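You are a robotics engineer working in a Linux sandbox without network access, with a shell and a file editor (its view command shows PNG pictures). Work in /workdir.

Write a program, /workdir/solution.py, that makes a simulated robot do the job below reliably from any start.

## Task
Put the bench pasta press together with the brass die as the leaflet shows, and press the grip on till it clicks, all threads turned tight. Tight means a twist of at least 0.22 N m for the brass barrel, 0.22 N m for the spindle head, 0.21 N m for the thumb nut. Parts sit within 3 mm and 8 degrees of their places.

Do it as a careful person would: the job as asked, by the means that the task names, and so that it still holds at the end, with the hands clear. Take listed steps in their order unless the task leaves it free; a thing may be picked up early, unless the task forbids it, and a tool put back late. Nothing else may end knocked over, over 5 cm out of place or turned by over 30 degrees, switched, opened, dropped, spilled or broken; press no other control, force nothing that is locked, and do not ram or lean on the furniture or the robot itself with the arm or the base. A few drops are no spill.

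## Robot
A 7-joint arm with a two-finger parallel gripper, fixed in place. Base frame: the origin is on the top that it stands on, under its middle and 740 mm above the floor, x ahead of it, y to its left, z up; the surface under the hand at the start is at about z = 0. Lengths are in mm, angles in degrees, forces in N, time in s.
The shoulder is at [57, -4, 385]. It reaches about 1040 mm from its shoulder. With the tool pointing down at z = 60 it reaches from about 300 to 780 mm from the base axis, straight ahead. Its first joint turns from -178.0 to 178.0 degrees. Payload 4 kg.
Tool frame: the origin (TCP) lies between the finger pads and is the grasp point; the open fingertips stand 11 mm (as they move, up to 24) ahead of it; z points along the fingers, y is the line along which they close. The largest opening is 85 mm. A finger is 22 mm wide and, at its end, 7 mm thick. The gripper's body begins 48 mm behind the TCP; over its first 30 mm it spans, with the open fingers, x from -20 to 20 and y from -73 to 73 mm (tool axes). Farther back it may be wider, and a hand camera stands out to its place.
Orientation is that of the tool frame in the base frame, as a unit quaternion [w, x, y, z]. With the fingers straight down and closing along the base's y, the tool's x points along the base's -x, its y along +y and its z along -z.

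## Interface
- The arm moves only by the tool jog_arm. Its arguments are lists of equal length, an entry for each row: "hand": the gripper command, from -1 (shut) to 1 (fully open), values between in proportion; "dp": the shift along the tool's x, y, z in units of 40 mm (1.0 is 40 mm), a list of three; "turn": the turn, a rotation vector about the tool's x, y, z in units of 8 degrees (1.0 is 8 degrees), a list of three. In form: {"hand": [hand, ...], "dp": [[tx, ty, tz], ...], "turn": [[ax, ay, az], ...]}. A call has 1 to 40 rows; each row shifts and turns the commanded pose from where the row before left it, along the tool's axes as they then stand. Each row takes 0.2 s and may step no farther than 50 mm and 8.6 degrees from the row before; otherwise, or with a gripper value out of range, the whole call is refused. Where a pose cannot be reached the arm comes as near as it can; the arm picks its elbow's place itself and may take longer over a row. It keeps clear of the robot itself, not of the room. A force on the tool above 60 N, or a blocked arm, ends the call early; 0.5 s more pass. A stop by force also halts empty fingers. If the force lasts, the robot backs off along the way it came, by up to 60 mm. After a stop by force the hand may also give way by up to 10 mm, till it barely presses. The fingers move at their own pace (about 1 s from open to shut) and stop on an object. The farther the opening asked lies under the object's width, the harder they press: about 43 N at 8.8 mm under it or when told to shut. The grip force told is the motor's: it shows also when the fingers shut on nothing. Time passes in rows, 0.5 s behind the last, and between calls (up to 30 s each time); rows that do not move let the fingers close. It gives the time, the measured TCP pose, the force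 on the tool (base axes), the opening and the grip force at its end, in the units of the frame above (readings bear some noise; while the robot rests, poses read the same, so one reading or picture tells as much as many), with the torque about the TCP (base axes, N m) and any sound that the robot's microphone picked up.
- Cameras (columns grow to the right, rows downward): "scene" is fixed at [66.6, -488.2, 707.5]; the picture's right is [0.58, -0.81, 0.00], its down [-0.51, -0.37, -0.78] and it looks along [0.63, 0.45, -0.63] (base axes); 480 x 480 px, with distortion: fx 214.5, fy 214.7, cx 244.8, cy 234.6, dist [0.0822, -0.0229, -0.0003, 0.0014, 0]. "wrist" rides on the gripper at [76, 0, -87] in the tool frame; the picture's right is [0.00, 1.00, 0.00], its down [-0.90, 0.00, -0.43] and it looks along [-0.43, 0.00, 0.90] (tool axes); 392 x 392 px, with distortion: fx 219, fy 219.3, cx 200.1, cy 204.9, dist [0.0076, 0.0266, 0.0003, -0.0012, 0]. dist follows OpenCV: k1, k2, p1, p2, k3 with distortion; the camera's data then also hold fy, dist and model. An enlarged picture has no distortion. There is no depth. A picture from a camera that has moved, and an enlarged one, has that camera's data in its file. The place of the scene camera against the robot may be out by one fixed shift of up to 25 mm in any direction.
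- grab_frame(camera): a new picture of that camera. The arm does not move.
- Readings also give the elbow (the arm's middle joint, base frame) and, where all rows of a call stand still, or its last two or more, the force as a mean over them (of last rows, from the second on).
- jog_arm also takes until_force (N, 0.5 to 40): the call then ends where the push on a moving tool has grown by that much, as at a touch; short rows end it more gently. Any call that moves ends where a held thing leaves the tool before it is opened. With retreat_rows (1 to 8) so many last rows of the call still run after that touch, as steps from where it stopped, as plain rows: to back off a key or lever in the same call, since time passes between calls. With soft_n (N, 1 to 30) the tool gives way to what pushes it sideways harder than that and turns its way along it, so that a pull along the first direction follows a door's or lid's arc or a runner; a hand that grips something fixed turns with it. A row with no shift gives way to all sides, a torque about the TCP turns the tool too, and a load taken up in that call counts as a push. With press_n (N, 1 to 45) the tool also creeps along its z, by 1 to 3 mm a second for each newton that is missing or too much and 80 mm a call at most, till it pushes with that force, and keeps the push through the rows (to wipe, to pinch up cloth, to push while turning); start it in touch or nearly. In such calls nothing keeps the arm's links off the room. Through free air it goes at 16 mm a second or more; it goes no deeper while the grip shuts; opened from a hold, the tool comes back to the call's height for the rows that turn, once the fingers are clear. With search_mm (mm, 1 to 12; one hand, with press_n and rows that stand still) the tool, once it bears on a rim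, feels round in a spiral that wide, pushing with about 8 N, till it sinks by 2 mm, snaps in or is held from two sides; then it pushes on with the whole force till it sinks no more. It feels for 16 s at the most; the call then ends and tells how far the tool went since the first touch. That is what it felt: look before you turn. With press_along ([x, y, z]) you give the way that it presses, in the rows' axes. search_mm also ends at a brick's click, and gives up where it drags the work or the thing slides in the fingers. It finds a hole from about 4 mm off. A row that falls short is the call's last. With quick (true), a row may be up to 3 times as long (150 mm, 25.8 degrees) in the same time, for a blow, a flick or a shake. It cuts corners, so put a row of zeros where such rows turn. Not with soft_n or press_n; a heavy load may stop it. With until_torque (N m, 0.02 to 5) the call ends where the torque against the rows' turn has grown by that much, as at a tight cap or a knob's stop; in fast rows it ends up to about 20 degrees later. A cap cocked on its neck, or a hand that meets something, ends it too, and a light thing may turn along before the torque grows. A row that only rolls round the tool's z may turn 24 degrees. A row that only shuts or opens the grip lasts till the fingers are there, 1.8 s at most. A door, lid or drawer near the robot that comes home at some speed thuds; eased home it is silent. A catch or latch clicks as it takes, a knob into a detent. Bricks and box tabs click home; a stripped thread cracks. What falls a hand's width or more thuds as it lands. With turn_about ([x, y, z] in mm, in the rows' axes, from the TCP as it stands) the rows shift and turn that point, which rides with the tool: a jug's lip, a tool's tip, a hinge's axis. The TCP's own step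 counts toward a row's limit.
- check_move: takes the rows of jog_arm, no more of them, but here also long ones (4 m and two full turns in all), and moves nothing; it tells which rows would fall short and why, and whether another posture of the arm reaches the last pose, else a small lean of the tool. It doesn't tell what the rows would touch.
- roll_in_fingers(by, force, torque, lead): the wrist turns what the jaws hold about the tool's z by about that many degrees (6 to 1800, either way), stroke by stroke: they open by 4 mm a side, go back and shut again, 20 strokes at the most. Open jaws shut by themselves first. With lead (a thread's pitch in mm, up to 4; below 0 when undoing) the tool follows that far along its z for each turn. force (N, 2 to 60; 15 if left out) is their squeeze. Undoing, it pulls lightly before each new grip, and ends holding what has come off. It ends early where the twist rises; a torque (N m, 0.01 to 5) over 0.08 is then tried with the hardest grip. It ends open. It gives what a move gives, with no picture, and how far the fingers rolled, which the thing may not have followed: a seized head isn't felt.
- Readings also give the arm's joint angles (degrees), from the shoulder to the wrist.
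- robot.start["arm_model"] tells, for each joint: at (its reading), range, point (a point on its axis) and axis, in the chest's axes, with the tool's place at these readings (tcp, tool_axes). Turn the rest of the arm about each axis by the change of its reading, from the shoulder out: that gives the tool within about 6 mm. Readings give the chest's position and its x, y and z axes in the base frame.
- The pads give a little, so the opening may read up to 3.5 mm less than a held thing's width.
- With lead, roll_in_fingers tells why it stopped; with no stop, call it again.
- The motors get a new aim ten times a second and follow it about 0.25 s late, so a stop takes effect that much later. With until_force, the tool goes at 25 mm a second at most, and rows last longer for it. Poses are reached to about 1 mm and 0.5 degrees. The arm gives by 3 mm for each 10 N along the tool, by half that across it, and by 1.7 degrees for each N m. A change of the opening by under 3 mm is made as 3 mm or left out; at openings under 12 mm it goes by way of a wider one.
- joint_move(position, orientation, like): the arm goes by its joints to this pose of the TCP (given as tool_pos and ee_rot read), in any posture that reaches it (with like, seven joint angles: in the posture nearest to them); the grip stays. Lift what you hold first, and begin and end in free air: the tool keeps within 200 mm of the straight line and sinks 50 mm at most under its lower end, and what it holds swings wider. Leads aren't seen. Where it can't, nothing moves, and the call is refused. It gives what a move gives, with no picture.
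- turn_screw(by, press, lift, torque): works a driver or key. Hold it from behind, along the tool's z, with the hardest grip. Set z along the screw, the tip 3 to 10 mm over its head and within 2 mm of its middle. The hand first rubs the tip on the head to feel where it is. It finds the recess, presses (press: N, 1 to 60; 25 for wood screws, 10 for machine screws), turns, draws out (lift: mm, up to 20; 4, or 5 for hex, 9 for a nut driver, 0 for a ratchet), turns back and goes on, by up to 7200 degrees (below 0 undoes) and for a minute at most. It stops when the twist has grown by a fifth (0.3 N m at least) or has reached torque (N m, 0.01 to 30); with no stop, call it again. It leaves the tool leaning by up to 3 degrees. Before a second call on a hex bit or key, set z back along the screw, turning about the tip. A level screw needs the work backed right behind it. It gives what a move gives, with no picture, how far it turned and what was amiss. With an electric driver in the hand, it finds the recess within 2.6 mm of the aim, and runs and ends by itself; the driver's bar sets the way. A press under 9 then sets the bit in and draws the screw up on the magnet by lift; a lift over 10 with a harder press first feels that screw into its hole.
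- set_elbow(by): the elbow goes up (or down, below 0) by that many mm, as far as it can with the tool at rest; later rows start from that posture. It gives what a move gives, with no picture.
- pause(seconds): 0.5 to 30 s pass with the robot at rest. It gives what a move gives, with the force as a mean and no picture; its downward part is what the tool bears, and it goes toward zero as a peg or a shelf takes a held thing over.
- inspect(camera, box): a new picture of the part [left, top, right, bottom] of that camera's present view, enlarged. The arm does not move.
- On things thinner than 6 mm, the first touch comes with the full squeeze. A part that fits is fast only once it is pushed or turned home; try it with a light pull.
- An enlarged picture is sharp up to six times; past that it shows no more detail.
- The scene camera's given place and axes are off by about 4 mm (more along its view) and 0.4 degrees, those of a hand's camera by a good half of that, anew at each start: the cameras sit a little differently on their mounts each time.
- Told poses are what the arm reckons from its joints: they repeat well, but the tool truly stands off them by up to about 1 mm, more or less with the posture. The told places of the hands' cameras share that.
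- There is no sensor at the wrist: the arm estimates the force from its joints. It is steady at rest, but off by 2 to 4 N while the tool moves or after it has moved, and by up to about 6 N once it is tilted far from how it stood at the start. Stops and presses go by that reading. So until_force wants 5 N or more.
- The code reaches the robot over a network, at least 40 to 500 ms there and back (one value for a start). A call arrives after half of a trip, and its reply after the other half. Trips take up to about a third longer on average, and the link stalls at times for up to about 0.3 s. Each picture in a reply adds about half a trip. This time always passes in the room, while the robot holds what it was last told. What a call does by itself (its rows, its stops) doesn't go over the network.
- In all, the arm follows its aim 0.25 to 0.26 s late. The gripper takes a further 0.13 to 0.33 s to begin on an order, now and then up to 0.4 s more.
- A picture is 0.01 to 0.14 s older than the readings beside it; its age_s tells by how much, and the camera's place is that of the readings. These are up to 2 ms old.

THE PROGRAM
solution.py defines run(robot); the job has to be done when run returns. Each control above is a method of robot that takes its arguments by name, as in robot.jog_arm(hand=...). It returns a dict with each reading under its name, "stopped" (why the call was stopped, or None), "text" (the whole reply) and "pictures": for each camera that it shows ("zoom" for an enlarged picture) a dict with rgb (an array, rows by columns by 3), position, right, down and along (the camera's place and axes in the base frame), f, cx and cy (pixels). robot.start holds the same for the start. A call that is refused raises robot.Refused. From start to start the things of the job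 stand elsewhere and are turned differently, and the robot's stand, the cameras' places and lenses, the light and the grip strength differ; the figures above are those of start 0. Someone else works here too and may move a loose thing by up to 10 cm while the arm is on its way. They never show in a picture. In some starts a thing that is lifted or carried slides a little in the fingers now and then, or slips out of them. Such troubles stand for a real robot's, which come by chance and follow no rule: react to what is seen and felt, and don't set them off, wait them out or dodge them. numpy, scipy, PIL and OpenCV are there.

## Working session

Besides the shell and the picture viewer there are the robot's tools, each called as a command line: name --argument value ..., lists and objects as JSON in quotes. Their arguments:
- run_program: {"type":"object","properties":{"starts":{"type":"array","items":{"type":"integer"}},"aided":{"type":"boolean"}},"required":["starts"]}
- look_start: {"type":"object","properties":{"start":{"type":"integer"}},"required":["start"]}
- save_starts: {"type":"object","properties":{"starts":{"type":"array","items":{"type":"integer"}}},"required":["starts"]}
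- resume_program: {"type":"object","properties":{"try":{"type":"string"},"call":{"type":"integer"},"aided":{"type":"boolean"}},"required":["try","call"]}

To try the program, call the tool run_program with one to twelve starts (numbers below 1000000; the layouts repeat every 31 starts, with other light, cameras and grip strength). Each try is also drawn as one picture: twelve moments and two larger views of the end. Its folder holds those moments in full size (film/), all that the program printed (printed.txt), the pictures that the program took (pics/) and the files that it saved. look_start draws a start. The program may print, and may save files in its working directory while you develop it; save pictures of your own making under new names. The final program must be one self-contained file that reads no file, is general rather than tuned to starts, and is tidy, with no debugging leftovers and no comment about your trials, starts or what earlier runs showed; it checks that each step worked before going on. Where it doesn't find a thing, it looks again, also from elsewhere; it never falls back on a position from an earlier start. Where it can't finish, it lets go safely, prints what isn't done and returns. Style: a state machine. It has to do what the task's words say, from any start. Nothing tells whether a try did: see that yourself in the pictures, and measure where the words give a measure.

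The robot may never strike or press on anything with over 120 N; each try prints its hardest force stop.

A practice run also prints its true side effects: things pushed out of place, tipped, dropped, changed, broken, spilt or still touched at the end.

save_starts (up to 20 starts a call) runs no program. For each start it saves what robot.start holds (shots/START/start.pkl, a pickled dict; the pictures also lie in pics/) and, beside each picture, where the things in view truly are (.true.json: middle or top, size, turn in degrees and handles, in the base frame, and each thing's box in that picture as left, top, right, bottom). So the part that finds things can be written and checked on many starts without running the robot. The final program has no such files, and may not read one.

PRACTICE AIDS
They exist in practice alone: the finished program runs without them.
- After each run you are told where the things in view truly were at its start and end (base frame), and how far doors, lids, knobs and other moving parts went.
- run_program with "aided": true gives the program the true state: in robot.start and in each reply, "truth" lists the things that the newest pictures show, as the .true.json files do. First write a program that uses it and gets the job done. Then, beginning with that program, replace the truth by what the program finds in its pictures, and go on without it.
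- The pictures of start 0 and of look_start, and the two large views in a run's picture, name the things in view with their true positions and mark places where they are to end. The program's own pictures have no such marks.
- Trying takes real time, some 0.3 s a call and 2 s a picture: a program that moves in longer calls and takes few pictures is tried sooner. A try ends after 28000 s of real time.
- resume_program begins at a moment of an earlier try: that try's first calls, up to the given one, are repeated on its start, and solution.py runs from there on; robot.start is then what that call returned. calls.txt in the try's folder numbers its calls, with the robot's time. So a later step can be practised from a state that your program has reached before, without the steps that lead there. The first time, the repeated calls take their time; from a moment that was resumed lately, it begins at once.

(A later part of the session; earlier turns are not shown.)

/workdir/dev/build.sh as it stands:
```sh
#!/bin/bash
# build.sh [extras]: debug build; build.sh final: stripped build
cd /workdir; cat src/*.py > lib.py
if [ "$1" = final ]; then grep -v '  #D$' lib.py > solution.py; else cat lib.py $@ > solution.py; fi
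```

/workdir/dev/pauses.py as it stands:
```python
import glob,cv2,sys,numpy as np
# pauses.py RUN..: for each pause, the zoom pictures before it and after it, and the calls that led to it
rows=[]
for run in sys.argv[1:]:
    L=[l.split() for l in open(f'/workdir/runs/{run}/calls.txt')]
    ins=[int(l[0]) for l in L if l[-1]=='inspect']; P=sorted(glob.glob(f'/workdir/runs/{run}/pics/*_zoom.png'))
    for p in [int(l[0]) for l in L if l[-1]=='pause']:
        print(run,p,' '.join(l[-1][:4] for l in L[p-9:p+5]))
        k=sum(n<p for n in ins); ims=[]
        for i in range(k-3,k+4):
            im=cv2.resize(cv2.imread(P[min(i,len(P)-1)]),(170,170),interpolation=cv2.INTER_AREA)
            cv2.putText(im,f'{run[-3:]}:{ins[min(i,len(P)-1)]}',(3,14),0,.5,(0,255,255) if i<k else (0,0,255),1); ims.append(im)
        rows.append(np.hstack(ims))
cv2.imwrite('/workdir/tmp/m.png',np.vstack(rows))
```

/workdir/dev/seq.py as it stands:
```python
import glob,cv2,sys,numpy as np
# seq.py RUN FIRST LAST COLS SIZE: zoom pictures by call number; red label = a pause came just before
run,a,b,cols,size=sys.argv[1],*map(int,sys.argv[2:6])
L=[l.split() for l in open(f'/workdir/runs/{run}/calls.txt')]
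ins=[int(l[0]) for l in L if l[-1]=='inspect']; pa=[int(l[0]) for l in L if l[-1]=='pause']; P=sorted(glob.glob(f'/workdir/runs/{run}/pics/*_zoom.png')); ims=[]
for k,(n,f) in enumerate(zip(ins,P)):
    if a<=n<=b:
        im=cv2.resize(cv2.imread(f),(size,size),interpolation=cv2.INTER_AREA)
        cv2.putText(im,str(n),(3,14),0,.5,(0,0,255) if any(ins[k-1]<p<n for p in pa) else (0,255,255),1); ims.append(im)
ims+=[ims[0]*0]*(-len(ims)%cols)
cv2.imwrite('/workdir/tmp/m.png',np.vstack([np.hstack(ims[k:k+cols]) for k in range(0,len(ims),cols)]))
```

```bash
cd /workdir; dev/build.sh final; python dev/lint.py; awk 'length>130' solution.py | wc -l; cp solution.py data/final_d.py; rm -rf data/src_d; cp -r src data/src_d; md5sum solution.py; diff data/final_c.py solution.py
```

```text
blank runs [] prints ['print("The press is together: its threads are tight and ', 'print(f"Not done: {\', \'.join(missing) or \'tidying up\'}; ']
0
9e54fa7edadbc4e69875ea83935a431e  solution.py
2055c2055,2058
<         """Looks for the stand from where the hand is, then all round from higher up, then from either side."""
---
>         """Looks for the stand from where the hand is, then all round from higher up, then from either side.
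> 
>         It counts as found once all of it shows from overhead: its round ring alone doesn't tell how it is turned.
>         """
2062,2065c2065,2071
<                 stand = recognise_stand(self.arm.picture(point, 170), point)
<                 if stand:
<                     self.bench.set_stand(stand)
<                     return State.CALIBRATE
---
>                 if glimpse := recognise_stand(self.arm.picture(point, 170), point):
>                     self.go_above(glimpse.place + Z * 470, np.copysign(135, self.arm.joints[6]))
>                     view = self.arm.picture(glimpse.place + Z * 50, 170)
>                     stand = recognise_stand(view, glimpse.place + Z * 50)
>                     if stand and view.share_shown(stand) > 0.9:
>                         self.bench.set_stand(stand)
>                         return State.CALIBRATE
2076c2082
<             del self.bench.fixtures[STAND]
---
>             del self.bench.fixtures[STAND], self.bench.fixtures[WALLS]
2152a2159
>             bench.missed.append(part)
```

run_program --starts '[226,228,229,230,231,232,233,234,235,236,237,238]'

```text
start 226: the program ran to its end; ended at 1253 s after 382 calls; force stops 0; side effects: none; picture: runs/062_start226/film.png
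truly, at the start (base frame, mm): brass die middle [254.0, 367.0, 9.0], turned 159.0 degrees; piston middle [244.0, 197.0, 21.0], turned -134.0 degrees; crank arm middle [647.0, 315.0, 23.0], turned 172.0 degrees; brass barrel middle [358.0, 39.0, 33.0], turned 120.0 degrees; spindle head middle [487.0, 254.0, 19.0], turned -174.0 degrees; thumb nut middle [350.0, 258.0, 10.0], turned 49.0 degrees; wooden grip middle [753.0, 279.0, 13.0], turned 140.0 degrees; crank rest middle [602.0, 299.0, 6.0], turned -38.0 degrees
truly, at the end (base frame, mm): crank arm middle [431.0, 310.0, 258.0], turned 13.0 degrees; brass barrel middle [390.0, 300.0, 138.0], turned -60.0 degrees; spindle head middle [390.0, 300.0, 220.0], turned -75.0 degrees; thumb nut middle [390.0, 300.0, 264.0], turned 65.0 degrees; wooden grip middle [475.0, 321.0, 280.0], turned 108.0 degrees; leaflet middle [488.0, 555.0, 133.0], turned -11.0 degrees; crank rest middle [602.0, 299.0, 6.0], turned -38.0 degrees
The press is together: its threads are tight and the grip has clicked on.

start 228: the program ran to its end; ended at 1257 s after 480 calls; force stops 0; side effects: none; picture: runs/062_start228/film.png
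truly, at the start (base frame, mm): brass die middle [296.0, -185.0, 9.0], turned 104.0 degrees; piston middle [386.0, -187.0, 21.0], turned 160.0 degrees; crank arm middle [70.0, -409.0, 14.0], turned -26.0 degrees; brass barrel middle [280.0, -79.0, 33.0], turned -10.0 degrees; spindle head middle [136.0, -284.0, 19.0], turned -70.0 degrees; thumb nut middle [219.0, -425.0, 10.0], turned 127.0 degrees; wooden grip middle [318.0, -540.0, 13.0], turned -98.0 degrees; leaflet middle [550.0, -341.0, 133.0], turned -89.0 degrees; crank rest middle [165.0, -542.0, 6.0], turned -90.0 degrees
truly, at the end (base frame, mm): crank arm middle [257.0, -381.0, 258.0], turned -80.0 degrees; brass barrel middle [250.0, -340.0, 138.0], turned 79.0 degrees; wooden grip middle [265.0, -427.0, 280.0], turned -147.0 degrees; crank rest middle [165.0, -542.0, 6.0], turned -90.0 degrees
The press is together: its threads are tight and the grip has clicked on.

start 229: the program ran to its end; ended at 1126 s after 391 calls; force stops 0; side effects: none; picture: runs/062_start229/film.png
truly, at the start (base frame, mm): brass die middle [608.0, 339.0, 9.0], turned -7.0 degrees; piston middle [789.0, 383.0, 21.0], turned 60.0 degrees; crank arm middle [394.0, -158.0, 14.0], turned -57.0 degrees; brass barrel middle [700.0, 259.0, 33.0], turned 57.0 degrees; spindle head middle [453.0, -20.0, 19.0], turned 75.0 degrees; thumb nut middle [607.0, 201.0, 10.0], turned -77.0 degrees; wooden grip middle [421.0, 269.0, 13.0], turned 75.0 degrees; crank rest middle [370.0, 66.0, 6.0], turned -135.0 degrees; leaflet middle [822.0, 63.0, 133.0], turned -125.0 degrees
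truly, at the end (base frame, mm): crank arm middle [536.0, 128.0, 258.0], turned -150.0 degrees; brass barrel middle [573.0, 148.0, 138.0], turned -93.0 degrees; spindle head middle [573.0, 148.0, 220.0], turned -59.0 degrees; thumb nut middle [573.0, 148.0, 264.0], turned -84.0 degrees; wooden grip middle [496.0, 105.0, 280.0], turned 123.0 degrees; crank rest middle [370.0, 66.0, 6.0], turned -135.0 degrees
The press is together: its threads are tight and the grip has clicked on.

start 230: the program ran to its end; ended at 1222 s after 422 calls; force stops 0; side effects: none; picture: runs/062_start230/film.png
truly, at the start (base frame, mm): brass die middle [340.0, 154.0, 9.0], turned 4.0 degrees; piston middle [220.0, 204.0, 21.0], turned 0.0 degrees; crank arm middle [624.0, 235.0, 14.0], turned 166.0 degrees; brass barrel middle [317.0, 6.0, 33.0], turned 68.0 degrees; spindle head middle [679.0, 358.0, 19.0], turned -154.0 degrees; thumb nut middle [499.0, 161.0, 10.0], turned 174.0 degrees; wooden grip middle [761.0, 161.0, 13.0], turned 89.0 degrees; crank rest middle [592.0, 115.0, 6.0], turned 0.0 degrees
truly, at the end (base frame, mm): crank arm middle [430.0, 212.0, 258.0], turned 17.0 degrees; brass barrel middle [390.0, 200.0, 138.0], turned 120.0 degrees; spindle head middle [390.0, 200.0, 220.0], turned -73.0 degrees; thumb nut middle [390.0, 200.0, 264.0], turned 175.0 degrees; wooden grip middle [474.0, 226.0, 280.0], turned 106.0 degrees; leaflet middle [394.0, 507.0, 133.0], turned 2.0 degrees
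The press is together: its threads are tight and the grip has clicked on.

start 231: the program ran to its end; ended at 1465 s after 481 calls; force stops 0; side effects: none; picture: runs/062_start231/film.png
truly, at the start (base frame, mm): brass die middle [93.0, 331.0, 9.0], turned -113.0 degrees; piston middle [-109.0, 458.0, 21.0], turned -127.0 degrees; crank arm middle [243.0, 435.0, 14.0], turned 47.0 degrees; brass barrel middle [-43.0, 366.0, 33.0], turned 167.0 degrees; spindle head middle [115.0, 490.0, 19.0], turned 86.0 degrees; thumb nut middle [336.0, 610.0, 10.0], turned 26.0 degrees; wooden grip middle [409.0, 719.0, 13.0], turned -171.0 degrees; crank rest middle [266.0, 571.0, 6.0], turned 45.0 degrees; leaflet middle [-103.0, 723.0, 133.0], turned 44.0 degrees; blue die middle [-64.0, 233.0, 9.0], turned 45.0 degrees
truly, at the end (base frame, mm): crank arm middle [98.0, 512.0, 258.0], turned 35.0 degrees; brass barrel middle [63.0, 488.0, 138.0], turned 0.0 degrees; spindle head middle [63.0, 488.0, 220.0], turned -54.0 degrees; thumb nut middle [63.0, 488.0, 264.0], turned 9.0 degrees; wooden grip middle [135.0, 539.0, 280.0], turned -45.0 degrees; crank rest middle [266.0, 571.0, 6.0], turned 45.0 degrees
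The press is together: its threads are tight and the grip has clicked on.

start 232: the program ran to its end; ended at 1245 s after 365 calls; force stops 0; side effects: none; picture: runs/062_start232/film.png
truly, at the start (base frame, mm): brass die middle [304.0, 312.0, 9.0], turned -45.0 degrees; piston middle [18.0, 436.0, 21.0], turned -11.0 degrees; crank arm middle [333.0, 185.0, 14.0], turned -172.0 degrees; brass barrel middle [171.0, 398.0, 33.0], turned 144.0 degrees; spindle head middle [536.0, 291.0, 19.0], turned -59.0 degrees; thumb nut middle [610.0, 129.0, 10.0], turned 171.0 degrees; wooden grip middle [702.0, 331.0, 13.0], turned -154.0 degrees; crank rest middle [592.0, 215.0, 6.0], turned 0.0 degrees
truly, at the end (base frame, mm): crank arm middle [430.0, 311.0, 258.0], turned 14.0 degrees; brass barrel middle [390.0, 300.0, 138.0], turned -44.0 degrees; spindle head middle [390.0, 300.0, 220.0], turned 15.0 degrees; thumb nut middle [390.0, 300.0, 264.0], turned -154.0 degrees; wooden grip middle [475.0, 322.0, 280.0], turned -76.0 degrees
The press is together: its threads are tight and the grip has clicked on.

start 233: the program ran to its end; ended at 1136 s after 391 calls; force stops 0; side effects: none; picture: runs/062_start233/film.png
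truly, at the start (base frame, mm): brass die middle [303.0, 49.0, 9.0], turned 124.0 degrees; piston middle [193.0, 328.0, 21.0], turned -47.0 degrees; crank arm middle [480.0, 175.0, 14.0], turned 107.0 degrees; brass barrel middle [257.0, 174.0, 33.0], turned -12.0 degrees; spindle head middle [659.0, 260.0, 19.0], turned 5.0 degrees; thumb nut middle [650.0, -33.0, 10.0], turned -155.0 degrees; wooden grip middle [484.0, 350.0, 13.0], turned 71.0 degrees; crank rest middle [592.0, 115.0, 6.0], turned 0.0 degrees
truly, at the end (base frame, mm): crank arm middle [419.0, 170.0, 258.0], turned -46.0 degrees; brass barrel middle [390.0, 200.0, 138.0], turned 134.0 degrees; spindle head middle [390.0, 200.0, 220.0], turned 45.0 degrees; thumb nut middle [390.0, 200.0, 264.0], turned -162.0 degrees; wooden grip middle [452.0, 137.0, 280.0], turned -89.0 degrees; crank rest middle [592.0, 115.0, 6.0], turned 0.0 degrees
The press is together: its threads are tight and the grip has clicked on.

start 234: the program ran to its end; ended at 1218 s after 454 calls; force stops 0; side effects: none; picture: runs/062_start234/film.png
truly, at the start (base frame, mm): brass die middle [312.0, 124.0, 9.0], turned 124.0 degrees; piston middle [343.0, -31.0, 21.0], turned -152.0 degrees; crank arm middle [496.0, -176.0, 14.0], turned -122.0 degrees; brass barrel middle [256.0, -75.0, 33.0], turned 125.0 degrees; spindle head middle [661.0, -274.0, 19.0], turned 37.0 degrees; thumb nut middle [543.0, -219.0, 10.0], turned 140.0 degrees; wooden grip middle [367.0, -358.0, 13.0], turned -63.0 degrees; leaflet middle [630.0, -8.0, 133.0], turned -50.0 degrees; crank rest middle [500.0, -337.0, 6.0], turned -45.0 degrees
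truly, at the end (base frame, mm): crank arm middle [458.0, -144.0, 258.0], turned -15.0 degrees; brass barrel middle [417.0, -134.0, 138.0], turned 64.0 degrees; spindle head middle [417.0, -134.0, 220.0], turned -104.0 degrees; wooden grip middle [502.0, -156.0, 280.0], turned -135.0 degrees; crank rest middle [500.0, -337.0, 6.0], turned -45.0 degrees; leaflet middle [630.0, -8.0, 133.0], turned -50.0 degrees
The press is together: its threads are tight and the grip has clicked on.

start 235: the program ran to its end; ended at 1114 s after 397 calls; force stops 0; side effects: none; picture: runs/062_start235/film.png
truly, at the start (base frame, mm): brass die middle [393.0, 311.0, 9.0], turned 27.0 degrees; piston middle [682.0, 38.0, 21.0], turned -1.0 degrees; crank arm middle [538.0, 35.0, 14.0], turned -88.0 degrees; brass barrel middle [575.0, 176.0, 33.0], turned -175.0 degrees; spindle head middle [503.0, 331.0, 19.0], turned 124.0 degrees; thumb nut middle [359.0, 210.0, 10.0], turned -56.0 degrees; wooden grip middle [174.0, 380.0, 13.0], turned 56.0 degrees; crank rest middle [258.0, 235.0, 6.0], turned 180.0 degrees
truly, at the end (base frame, mm): crank arm middle [419.0, 144.0, 258.0], turned -172.0 degrees; brass barrel middle [460.0, 150.0, 138.0], turned 135.0 degrees; spindle head middle [460.0, 150.0, 220.0], turned 99.0 degrees; thumb nut middle [460.0, 150.0, 264.0], turned -79.0 degrees; wooden grip middle [373.0, 137.0, 280.0], turned -59.0 degrees; crank rest middle [258.0, 235.0, 6.0], turned 180.0 degrees
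The press is together: its threads are tight and the grip has clicked on.

start 236: the program ran to its end; ended at 1223 s after 369 calls; force stops 0; side effects: none; picture: runs/062_start236/film.png
truly, at the start (base frame, mm): brass die middle [108.0, 317.0, 9.0], turned -95.0 degrees; piston middle [344.0, 159.0, 21.0], turned 115.0 degrees; crank arm middle [619.0, 274.0, 14.0], turned -90.0 degrees; brass barrel middle [222.0, 265.0, 33.0], turned 16.0 degrees; spindle head middle [556.0, 343.0, 19.0], turned 77.0 degrees; thumb nut middle [487.0, 239.0, 10.0], turned -166.0 degrees; wooden grip middle [494.0, 163.0, 13.0], turned 150.0 degrees; crank rest middle [592.0, 165.0, 6.0], turned 0.0 degrees; blue die middle [120.0, 160.0, 9.0], turned 0.0 degrees; leaflet middle [346.0, 548.0, 133.0], turned -5.0 degrees
truly, at the end (base frame, mm): crank arm middle [421.0, 222.0, 258.0], turned -43.0 degrees; brass barrel middle [390.0, 250.0, 138.0], turned 120.0 degrees; spindle head middle [390.0, 250.0, 220.0], turned -42.0 degrees; thumb nut middle [390.0, 250.0, 264.0], turned -175.0 degrees; wooden grip middle [455.0, 191.0, 280.0], turned 150.0 degrees; crank rest middle [592.0, 165.0, 6.0], turned 0.0 degrees
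The press is together: its threads are tight and the grip has clicked on.

start 237: the program ran to its end; ended at 1318 s after 469 calls; force stops 0; side effects: none; picture: runs/062_start237/film.png
truly, at the start (base frame, mm): brass die middle [385.0, -47.0, 9.0], turned -157.0 degrees; piston middle [320.0, 234.0, 21.0], turned 6.0 degrees; crank arm middle [528.0, 2.0, 14.0], turned 111.0 degrees; brass barrel middle [120.0, 293.0, 33.0], turned 145.0 degrees; spindle head middle [665.0, -75.0, 19.0], turned -105.0 degrees; thumb nut middle [534.0, -102.0, 10.0], turned -50.0 degrees; wooden grip middle [622.0, -315.0, 13.0], turned 17.0 degrees; leaflet middle [550.0, 225.0, 133.0], turned -45.0 degrees
truly, at the end (base frame, mm): crank arm middle [383.0, -14.0, 258.0], turned -31.0 degrees; brass barrel middle [346.0, 7.0, 138.0], turned -71.0 degrees; spindle head middle [346.0, 7.0, 220.0], turned 60.0 degrees; thumb nut middle [346.0, 7.0, 264.0], turned -87.0 degrees; wooden grip middle [422.0, -37.0, 280.0], turned -1.0 degrees; crank rest middle [429.0, -196.0, 6.0], turned -44.0 degrees
The press is together: its threads are tight and the grip has clicked on.

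start 238: the program ran to its end; ended at 1711 s after 623 calls; force stops 0; side effects: none; picture: runs/062_start238/film.png
truly, at the start (base frame, mm): brass die middle [393.0, -65.0, 9.0], turned 158.0 degrees; piston middle [430.0, 101.0, 21.0], turned 45.0 degrees; crank arm middle [686.0, -413.0, 14.0], turned -149.0 degrees; brass barrel middle [224.0, -146.0, 33.0], turned -143.0 degrees; spindle head middle [565.0, -107.0, 19.0], turned 58.0 degrees; thumb nut middle [663.0, -312.0, 10.0], turned 43.0 degrees; wooden grip middle [459.0, -309.0, 13.0], turned 91.0 degrees
truly, at the end (base frame, mm): crank arm middle [509.0, -99.0, 258.0], turned -60.0 degrees; brass barrel middle [488.0, -64.0, 138.0], turned 73.0 degrees; spindle head middle [488.0, -64.0, 220.0], turned -59.0 degrees; thumb nut middle [488.0, -64.0, 264.0], turned 17.0 degrees; wooden grip middle [533.0, -139.0, 280.0], turned 90.0 degrees; crank rest middle [571.0, -266.0, 6.0], turned -45.0 degrees
The press is together: its threads are tight and the grip has clicked on.
```

```bash
cd /workdir; for d in runs/062_*; do echo "$d pauses: $(grep pause $d/calls.txt | cut -d' ' -f1 | tr '\n' '|')"; done; python - <<'EOF'
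import glob,cv2,numpy as np
ims=[]
for d in sorted(glob.glob('/workdir/runs/062_start*')):
    L=[l.split() for l in open(d+'/calls.txt')]; ins=[int(l[0]) for l in L if l[-1]=='inspect']; P=sorted(glob.glob(d+'/pics/*_zoom.png'))
    last=max(int(l[0]) for l in L if l[-1]=='roll_in_fingers'); k=sum(n<last for n in ins)
    im=cv2.resize(cv2.imread(P[k]),(260,260),interpolation=cv2.INTER_AREA); cv2.putText(im,d[-3:],(3,16),0,.6,(0,255,255),2); ims.append(im)
cv2.imwrite('/workdir/tmp/ends.png',np.vstack([np.hstack(ims[k:k+4]) for k in range(0,12,4)]))
EOF
```

```text
runs/062_start226 pauses: 
runs/062_start228 pauses: 81|
runs/062_start229 pauses: 
runs/062_start230 pauses: 
runs/062_start231 pauses: 
runs/062_start232 pauses: 
runs/062_start233 pauses: 
runs/062_start234 pauses: 53|
runs/062_start235 pauses: 248|
runs/062_start236 pauses: 
runs/062_start237 pauses: 81|366|394|
runs/062_start238 pauses: 47|65|121|288|405|439|
```

View /workdir/tmp/ends.png

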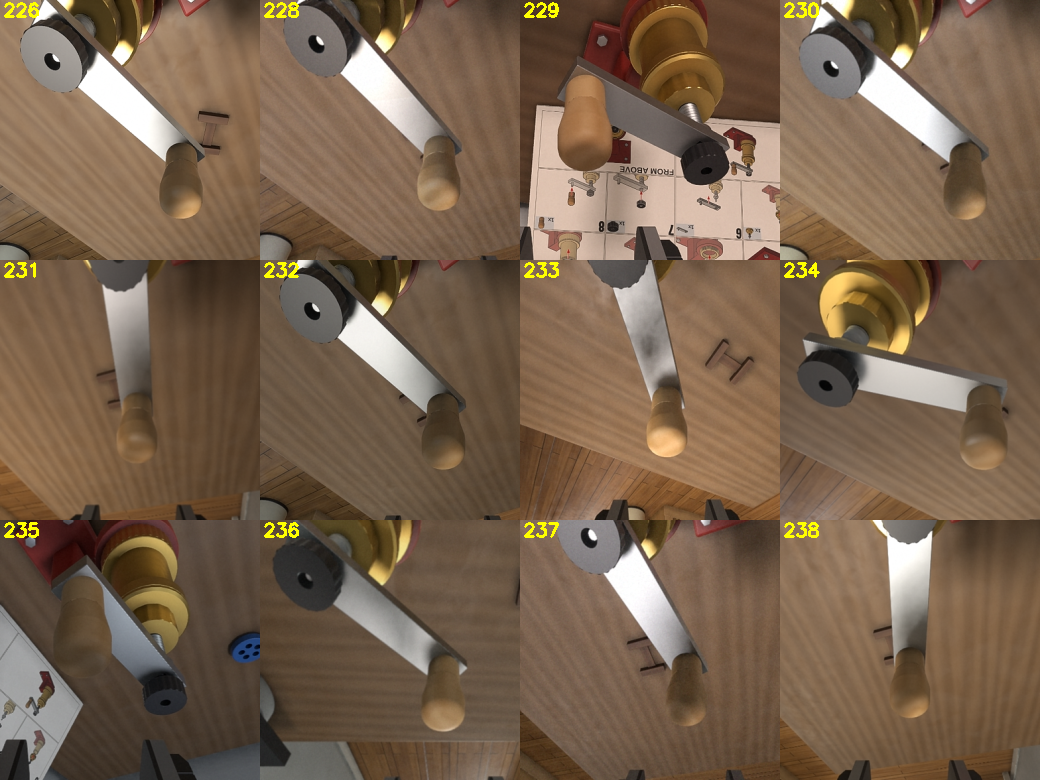

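```bash
cd /workdir; python dev/pauses.py 062_start228 062_start234 062_start235 062_start237 062_start238; python -c "
import cv2; im=cv2.imread('tmp/m.png'); cv2.imwrite('tmp/m.png',cv2.resize(im,None,fx=.72,fy=.72,interpolation=cv2.INTER_AREA))"
```

```text
062_start228 81 join insp jog_ jog_ jog_ jog_ insp join paus jog_ join insp join insp
062_start234 53 insp jog_ join insp jog_ jog_ jog_ jog_ paus jog_ join insp insp insp
062_start235 248 insp join join insp jog_ jog_ insp jog_ paus join insp jog_ jog_ insp
062_start237 81 jog_ join join insp jog_ jog_ jog_ jog_ paus jog_ join insp join insp
062_start237 366 join insp jog_ jog_ jog_ jog_ insp join paus jog_ join insp insp join
062_start237 394 join insp jog_ jog_ jog_ jog_ insp join paus jog_ join join join insp
062_start238 47 insp join insp jog_ join join join insp paus join insp insp insp insp
062_start238 65 join join join insp jog_ jog_ jog_ jog_ paus jog_ join join insp insp
062_start238 121 join insp jog_ jog_ jog_ jog_ insp join paus jog_ join join insp join
062_start238 288 jog_ jog_ jog_ jog_ insp join join join paus jog_ join insp join insp
062_start238 405 insp jog_ join insp jog_ jog_ jog_ jog_ paus jog_ join insp insp join
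062_start238 439 join join insp jog_ jog_ jog_ jog_ insp paus join join join insp jog_
```

View /workdir/tmp/m.png

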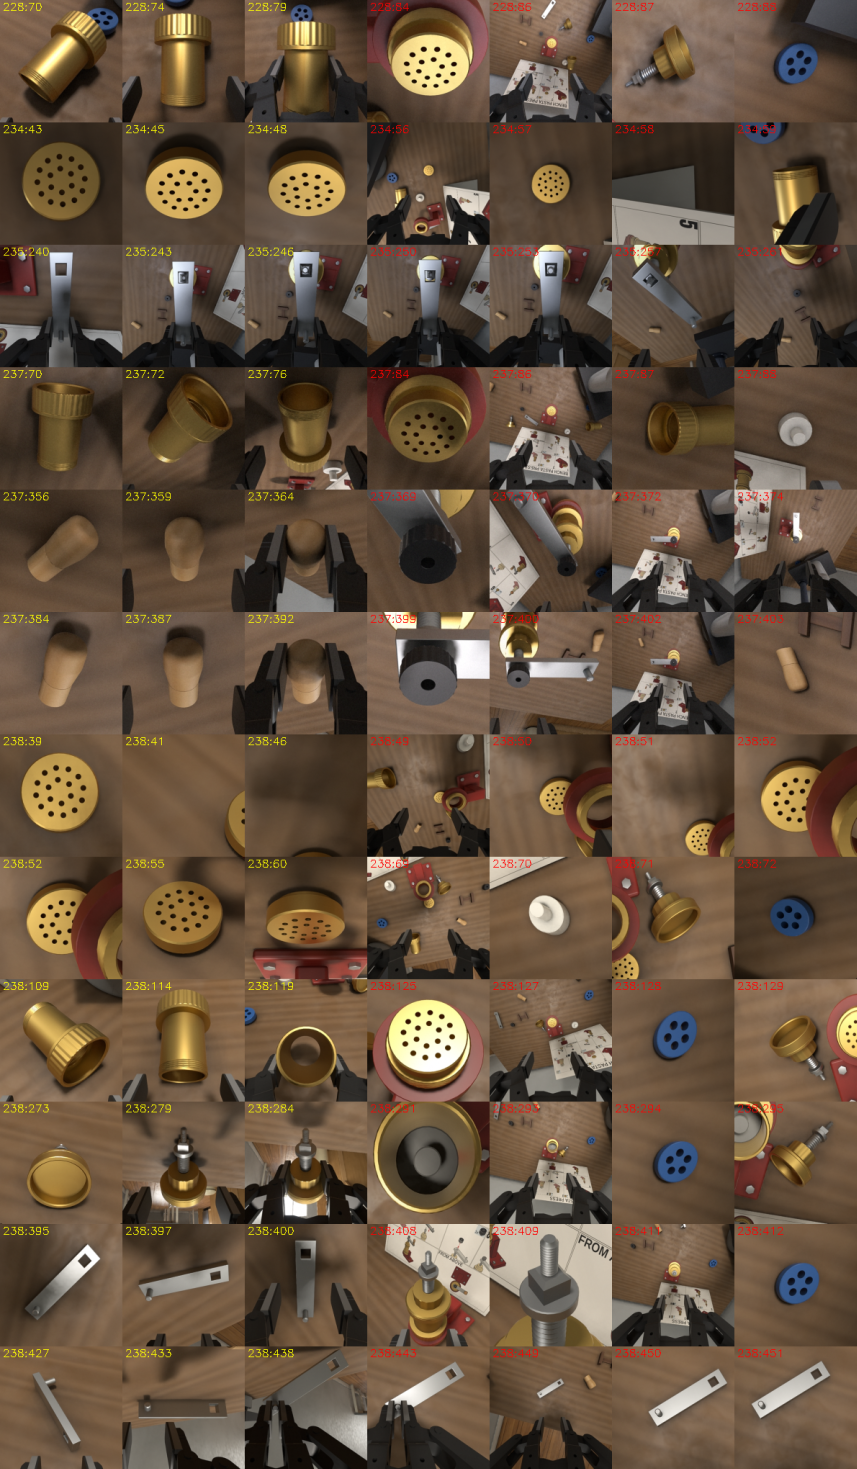

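```bash
cd /workdir; md5sum solution.py data/final_d.py
```

```text
9e54fa7edadbc4e69875ea83935a431e  solution.py
9e54fa7edadbc4e69875ea83935a431e  data/final_d.py
```

run_program --starts '[239,240,241,242,243,244,245,246,247,248,249,250]'

```text
start 239: the program ran to its end; ended at 1212 s after 400 calls; force stops 0; side effects: none; picture: runs/063_start239/film.png
truly, at the start (base frame, mm): brass die middle [548.0, 106.0, 9.0], turned -90.0 degrees; piston middle [-13.0, 477.0, 21.0], turned 144.0 degrees; crank arm middle [554.0, 396.0, 14.0], turned 46.0 degrees; brass barrel middle [387.0, 157.0, 33.0], turned 2.0 degrees; spindle head middle [344.0, 270.0, 19.0], turned -77.0 degrees; thumb nut middle [434.0, 258.0, 10.0], turned 22.0 degrees; wooden grip middle [501.0, 233.0, 13.0], turned -68.0 degrees; leaflet middle [310.0, 590.0, 133.0], turned -3.0 degrees; blue die middle [120.0, 210.0, 9.0], turned 0.0 degrees
truly, at the end (base frame, mm): crank arm middle [430.0, 288.0, 258.0], turned -17.0 degrees; brass barrel middle [390.0, 300.0, 138.0], turned 119.0 degrees; spindle head middle [390.0, 300.0, 220.0], turned 164.0 degrees; thumb nut middle [390.0, 300.0, 264.0], turned 4.0 degrees; wooden grip middle [474.0, 274.0, 280.0], turned -76.0 degrees; crank rest middle [592.0, 215.0, 6.0], turned 0.0 degrees
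The press is together: its threads are tight and the grip has clicked on.

start 240: the program ran to its end; ended at 1235 s after 448 calls; force stops 0; side effects: none; picture: runs/063_start240/film.png
truly, at the start (base frame, mm): brass die middle [301.0, 169.0, 9.0], turned 127.0 degrees; piston middle [332.0, -210.0, 21.0], turned -99.0 degrees; crank arm middle [423.0, -149.0, 14.0], turned 41.0 degrees; brass barrel middle [385.0, 12.0, 33.0], turned 105.0 degrees; spindle head middle [553.0, -389.0, 19.0], turned 59.0 degrees; thumb nut middle [421.0, -240.0, 10.0], turned -145.0 degrees; wooden grip middle [648.0, -323.0, 13.0], turned 161.0 degrees; crank rest middle [571.0, -267.0, 6.0], turned -45.0 degrees; leaflet middle [606.0, 174.0, 133.0], turned -36.0 degrees
truly, at the end (base frame, mm): crank arm middle [488.0, -106.0, 258.0], turned -91.0 degrees; brass barrel middle [488.0, -64.0, 138.0], turned -106.0 degrees; spindle head middle [488.0, -64.0, 220.0], turned -90.0 degrees; thumb nut middle [488.0, -64.0, 264.0], turned 144.0 degrees; wooden grip middle [487.0, -152.0, 280.0], turned -118.0 degrees; crank rest middle [571.0, -267.0, 6.0], turned -45.0 degrees
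The press is together: its threads are tight and the grip has clicked on.

start 241: the program ran to its end; ended at 1215 s after 419 calls; force stops 0; side effects: none; picture: runs/063_start241/film.png
truly, at the start (base frame, mm): brass die middle [271.0, -138.0, 9.0], turned 131.0 degrees; piston middle [229.0, 180.0, 21.0], turned -62.0 degrees; crank arm middle [566.0, -37.0, 14.0], turned -134.0 degrees; brass barrel middle [423.0, 93.0, 33.0], turned -99.0 degrees; spindle head middle [386.0, -68.0, 19.0], turned 131.0 degrees; thumb nut middle [583.0, -297.0, 10.0], turned 82.0 degrees; wooden grip middle [561.0, -403.0, 13.0], turned 148.0 degrees; crank rest middle [535.0, -231.0, 6.0], turned -45.0 degrees
truly, at the end (base frame, mm): crank arm middle [482.0, -58.0, 258.0], turned -45.0 degrees; brass barrel middle [453.0, -28.0, 138.0], turned 105.0 degrees; spindle head middle [453.0, -28.0, 220.0], turned -135.0 degrees; thumb nut middle [453.0, -28.0, 264.0], turned 72.0 degrees; wooden grip middle [515.0, -90.0, 280.0], turned -105.0 degrees; crank rest middle [535.0, -231.0, 6.0], turned -45.0 degrees
The press is together: its threads are tight and the grip has clicked on.

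start 242: the program ran to its end; ended at 1120 s after 376 calls; force stops 0; side effects: none; picture: runs/063_start242/film.png
truly, at the start (base frame, mm): brass die middle [216.0, 339.0, 9.0], turned -122.0 degrees; piston middle [311.0, -105.0, 21.0], turned 141.0 degrees; crank arm middle [568.0, -133.0, 14.0], turned 45.0 degrees; brass barrel middle [362.0, -7.0, 33.0], turned 84.0 degrees; spindle head middle [440.0, -103.0, 19.0], turned -147.0 degrees; thumb nut middle [618.0, -267.0, 10.0], turned -31.0 degrees; wooden grip middle [713.0, -249.0, 13.0], turned 132.0 degrees; leaflet middle [558.0, 284.0, 133.0], turned -47.0 degrees; blue die middle [163.0, 134.0, 9.0], turned -45.0 degrees
truly, at the end (base frame, mm): crank arm middle [459.0, 5.0, 258.0], turned -3.0 degrees; brass barrel middle [417.0, 7.0, 138.0], turned 161.0 degrees; spindle head middle [417.0, 7.0, 220.0], turned 88.0 degrees; thumb nut middle [417.0, 7.0, 264.0], turned 9.0 degrees; wooden grip middle [505.0, 3.0, 280.0], turned 108.0 degrees; leaflet middle [558.0, 284.0, 133.0], turned -47.0 degrees
The press is together: its threads are tight and the grip has clicked on.

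start 243: the program ran to its end; ended at 1156 s after 403 calls; force stops 0; side effects: none; picture: runs/063_start243/film.png
truly, at the start (base frame, mm): brass die middle [382.0, 140.0, 9.0], turned -9.0 degrees; piston middle [195.0, 358.0, 21.0], turned -57.0 degrees; crank arm middle [670.0, 94.0, 14.0], turned 179.0 degrees; brass barrel middle [230.0, 174.0, 33.0], turned -33.0 degrees; spindle head middle [732.0, 290.0, 19.0], turned 10.0 degrees; thumb nut middle [571.0, 271.0, 10.0], turned -22.0 degrees; wooden grip middle [486.0, 292.0, 13.0], turned -99.0 degrees
truly, at the end (base frame, mm): crank arm middle [380.0, 262.0, 258.0], turned 17.0 degrees; brass barrel middle [340.0, 250.0, 138.0], turned 119.0 degrees; spindle head middle [340.0, 250.0, 220.0], turned 107.0 degrees; thumb nut middle [340.0, 250.0, 264.0], turned -21.0 degrees; wooden grip middle [424.0, 276.0, 280.0], turned -75.0 degrees
The press is together: its threads are tight and the grip has clicked on.

start 244: the program ran to its end; ended at 1355 s after 506 calls; force stops 0; side effects: none; picture: runs/063_start244/film.png
truly, at the start (base frame, mm): brass die middle [97.0, 302.0, 9.0], turned -136.0 degrees; piston middle [293.0, 225.0, 21.0], turned 135.0 degrees; crank arm middle [474.0, 187.0, 26.0], turned -146.0 degrees; brass barrel middle [260.0, 345.0, 33.0], turned 117.0 degrees; spindle head middle [644.0, 339.0, 19.0], turned -14.0 degrees; thumb nut middle [492.0, 360.0, 10.0], turned -130.0 degrees; wooden grip middle [651.0, 230.0, 13.0], turned -81.0 degrees; leaflet middle [269.0, 587.0, 133.0], turned 0.0 degrees; crank rest middle [467.0, 166.0, 6.0], turned 8.0 degrees; blue die middle [120.0, 210.0, 9.0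], turned 0.0 degrees
truly, at the end (base frame, mm): crank arm middle [432.0, 300.0, 258.0], turned 0.0 degrees; brass barrel middle [390.0, 300.0, 138.0], turned -59.0 degrees; spindle head middle [390.0, 300.0, 220.0], turned 91.0 degrees; thumb nut middle [390.0, 300.0, 264.0], turned -141.0 degrees; wooden grip middle [478.0, 301.0, 280.0], turned -65.0 degrees; blue die middle [120.0, 210.0, 9.0], turned 0.0 degrees; leaflet middle [269.0, 587.0, 133.0], turned 0.0 degrees
The press is together: its threads are tight and the grip has clicked on.

start 245: the program ran to its end; ended at 819 s after 275 calls; force stops 0; side effects: none; picture: runs/063_start245/film.png
truly, at the start (base frame, mm): brass die middle [153.0, 304.0, 9.0], turned 19.0 degrees; piston middle [18.0, 345.0, 21.0], turned -2.0 degrees; crank arm middle [498.0, 311.0, 14.0], turned 171.0 degrees; brass barrel middle [329.0, 186.0, 33.0], turned -78.0 degrees; spindle head middle [647.0, 232.0, 19.0], turned -143.0 degrees; thumb nut middle [563.0, 251.0, 10.0], turned 7.0 degrees; wooden grip middle [438.0, 106.0, 13.0], turned 20.0 degrees; crank rest middle [492.0, 215.0, 6.0], turned 0.0 degrees; leaflet middle [302.0, 593.0, 133.0], turned 3.0 degrees
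truly, at the end (base frame, mm): piston middle [291.0, 299.0, 138.0], turned 39.0 degrees; crank arm middle [498.0, 311.0, 14.0], turned 171.0 degrees; brass barrel middle [290.0, 300.0, 138.0], turned 133.0 degrees; spindle head middle [647.0, 232.0, 19.0], turned -143.0 degrees; thumb nut middle [563.0, 251.0, 10.0], turned 7.0 degrees; wooden grip middle [438.0, 106.0, 13.0], turned 20.0 degrees; crank rest middle [492.0, 215.0, 6.0], turned 0.0 degrees; leaflet middle [302.0, 593.0, 133.0], turned 3.0 degrees; blue die middle [20.0, 210.0, 9.0], turned 0.0 degrees
Not done: piston, spindle head, crank arm, thumb nut, wooden grip; the piston does not sit right.

start 246: the program ran to its end; ended at 1219 s after 445 calls; force stops 0; side effects: none; picture: runs/063_start246/film.png
truly, at the start (base frame, mm): brass die middle [705.0, -260.0, 9.0], turned 6.0 degrees; piston middle [422.0, -126.0, 21.0], turned -153.0 degrees; crank arm middle [417.0, 19.0, 21.0], turned -109.0 degrees; brass barrel middle [619.0, -368.0, 33.0], turned 100.0 degrees; spindle head middle [554.0, -290.0, 19.0], turned -104.0 degrees; thumb nut middle [630.0, -125.0, 10.0], turned -10.0 degrees; wooden grip middle [466.0, 137.0, 13.0], turned 155.0 degrees; crank rest middle [408.0, 19.0, 6.0], turned 162.0 degrees; leaflet middle [297.0, -377.0, 133.0], turned 134.0 degrees
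truly, at the end (base frame, mm): crank arm middle [471.0, -191.0, 258.0], turned 138.0 degrees; brass barrel middle [502.0, -219.0, 138.0], turned 105.0 degrees; spindle head middle [502.0, -219.0, 220.0], turned 48.0 degrees; thumb nut middle [502.0, -219.0, 264.0], turned -20.0 degrees; wooden grip middle [437.0, -161.0, 280.0], turned 96.0 degrees; leaflet middle [297.0, -377.0, 133.0], turned 134.0 degrees
The press is together: its threads are tight and the grip has clicked on.

start 247: the program ran to its end; ended at 1429 s after 487 calls; force stops 0; side effects: none; picture: runs/063_start247/film.png
truly, at the start (base frame, mm): brass die middle [663.0, 359.0, 9.0], turned -180.0 degrees; piston middle [733.0, 113.0, 21.0], turned -4.0 degrees; crank arm middle [368.0, 378.0, 14.0], turned 93.0 degrees; brass barrel middle [659.0, 225.0, 33.0], turned 121.0 degrees; spindle head middle [512.0, 285.0, 19.0], turned 79.0 degrees; thumb nut middle [179.0, 230.0, 10.0], turned 159.0 degrees; wooden grip middle [270.0, 437.0, 13.0], turned 166.0 degrees; crank rest middle [308.0, 285.0, 6.0], turned -180.0 degrees; leaflet middle [525.0, -82.0, 133.0], turned -174.0 degrees; blue die middle [780.0, 290.0, 9.0], turned -180.0 degrees
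truly, at the end (base frame, mm): crank arm middle [470.0, 212.0, 258.0], turned 164.0 degrees; brass barrel middle [510.0, 200.0, 138.0], turned -60.0 degrees; spindle head middle [510.0, 200.0, 220.0], turned -15.0 degrees; thumb nut middle [510.0, 200.0, 264.0], turned 174.0 degrees; wooden grip middle [425.0, 224.0, 280.0], turned 146.0 degrees; leaflet middle [525.0, -82.0, 133.0], turned -174.0 degrees; crank rest middle [308.0, 285.0, 6.0], turned -180.0 degrees
The press is together: its threads are tight and the grip has clicked on.

start 248: the program ran to its end; ended at 1229 s after 384 calls; force stops 0; side effects: none; picture: runs/063_start248/film.png
truly, at the start (base frame, mm): brass die middle [373.0, -124.0, 9.0], turned -12.0 degrees; piston middle [317.0, 188.0, 21.0], turned -28.0 degrees; crank arm middle [700.0, -289.0, 14.0], turned 49.0 degrees; brass barrel middle [257.0, 31.0, 33.0], turned 158.0 degrees; spindle head middle [777.0, -35.0, 19.0], turned 13.0 degrees; thumb nut middle [520.0, -112.0, 10.0], turned 83.0 degrees; wooden grip middle [663.0, -211.0, 13.0], turned 138.0 degrees; crank rest middle [500.0, -196.0, 6.0], turned -45.0 degrees
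truly, at the end (base frame, mm): crank arm middle [439.0, -28.0, 258.0], turned -59.0 degrees; brass barrel middle [417.0, 7.0, 138.0], turned 121.0 degrees; spindle head middle [417.0, 7.0, 220.0], turned 122.0 degrees; thumb nut middle [417.0, 7.0, 264.0], turned 110.0 degrees; wooden grip middle [463.0, -68.0, 280.0], turned 90.0 degrees; crank rest middle [500.0, -196.0, 6.0], turned -45.0 degrees
The press is together: its threads are tight and the grip has clicked on.

start 249: the program ran to its end; ended at 1478 s after 474 calls; force stops 0; side effects: none; picture: runs/063_start249/film.png
truly, at the start (base frame, mm): brass die middle [282.0, 270.0, 9.0], turned -134.0 degrees; piston middle [148.0, 403.0, 21.0], turned -80.0 degrees; crank arm middle [541.0, 183.0, 14.0], turned -12.0 degrees; brass barrel middle [354.0, 92.0, 33.0], turned -157.0 degrees; spindle head middle [495.0, 321.0, 19.0], turned 27.0 degrees; thumb nut middle [641.0, 144.0, 10.0], turned -93.0 degrees; wooden grip middle [750.0, 199.0, 13.0], turned 145.0 degrees; crank rest middle [608.0, 217.0, 6.0], turned 8.0 degrees
truly, at the end (base frame, mm): crank arm middle [426.0, 278.0, 258.0], turned -32.0 degrees; brass barrel middle [390.0, 300.0, 138.0], turned -90.0 degrees; spindle head middle [390.0, 300.0, 220.0], turned -31.0 degrees; thumb nut middle [390.0, 300.0, 264.0], turned -126.0 degrees; wooden grip middle [465.0, 254.0, 280.0], turned 108.0 degrees; crank rest middle [608.0, 217.0, 6.0], turned 8.0 degrees
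The press is together: its threads are tight and the grip has clicked on.

start 250: the program ran to its end; ended at 1179 s after 357 calls; force stops 0; side effects: none; picture: runs/063_start250/film.png
truly, at the start (base frame, mm): brass die middle [250.0, 256.0, 9.0], turned 158.0 degrees; piston middle [87.0, 347.0, 21.0], turned 13.0 degrees; crank arm middle [643.0, 146.0, 26.0], turned 145.0 degrees; brass barrel middle [510.0, 308.0, 33.0], turned 147.0 degrees; spindle head middle [477.0, 105.0, 19.0], turned -86.0 degrees; thumb nut middle [674.0, 281.0, 10.0], turned 123.0 degrees; wooden grip middle [613.0, 420.0, 13.0], turned 147.0 degrees; leaflet middle [336.0, 533.0, 133.0], turned 7.0 degrees; blue die middle [120.0, 160.0, 9.0], turned 0.0 degrees
truly, at the end (base frame, mm): crank arm middle [426.0, 272.0, 258.0], turned 31.0 degrees; brass barrel middle [390.0, 250.0, 138.0], turned -46.0 degrees; spindle head middle [390.0, 250.0, 220.0], turned 121.0 degrees; thumb nut middle [390.0, 250.0, 264.0], turned 164.0 degrees; wooden grip middle [466.0, 295.0, 280.0], turned 141.0 degrees; leaflet middle [336.0, 533.0, 133.0], turned 7.0 degrees
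The press is together: its threads are tight and the grip has clicked on.
```

```bash
cd /workdir; md5sum solution.py data/final_d.py; mkdir -p data/b063; cp -r runs/063_start245 data/b063/; for d in runs/063_*; do echo "$d pauses: $(grep pause $d/calls.txt | cut -d' ' -f1 | tr '\n' '|')"; done; python - <<'EOF'
L=[l.split() for l in open('/workdir/runs/063_start245/calls.txt')]
print(' '.join(f"{l[0]}:{l[-1][:4]}" for l in L[115:215]))
EOF
python dev/seq.py 063_start245 125 215 8 150
```

```text
9e54fa7edadbc4e69875ea83935a431e  solution.py
9e54fa7edadbc4e69875ea83935a431e  data/final_d.py
runs/063_start239 pauses: 
runs/063_start240 pauses: 47|257|
runs/063_start241 pauses: 
runs/063_start242 pauses: 
runs/063_start243 pauses: 
runs/063_start244 pauses: 112|
runs/063_start245 pauses: 169|
runs/063_start246 pauses: 48|
runs/063_start247 pauses: 173|211|343|
runs/063_start248 pauses: 
runs/063_start249 pauses: 157|280|338|
runs/063_start250 pauses: 
116:roll 117:join 118:join 119:join 120:roll 121:join 122:join 123:join 124:roll 125:join 126:join 127:roll 128:jog_ 129:join 130:join 131:insp 132:join 133:join 134:jog_ 135:jog_ 136:insp 137:insp 138:insp 139:insp 140:insp 141:insp 142:join 143:insp 144:jog_ 145:join 146:insp 147:jog_ 148:jog_ 149:jog_ 150:jog_ 151:insp 152:join 153:join 154:join 155:insp 156:jog_ 157:jog_ 158:insp 159:jog_ 160:jog_ 161:join 162:join 163:insp 164:join 165:insp 166:join 167:join 168:insp 169:paus 170:join 171:join 172:insp 173:join 174:insp 175:join 176:join 177:join 178:insp 179:jog_ 180:join 181:join 182:jog_ 183:jog_ 184:jog_ 185:jog_ 186:join 187:join 188:insp 189:join 190:insp 191:join 192:join 193:insp 194:jog_ 195:join 196:join 197:jog_ 198:jog_ 199:jog_ 200:jog_ 201:join 202:join 203:insp 204:join 205:insp 206:join 207:join 208:insp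 209:jog_ 210:join 211:join 212:jog_ 213:jog_ 214:jog_ 215:jog_
```

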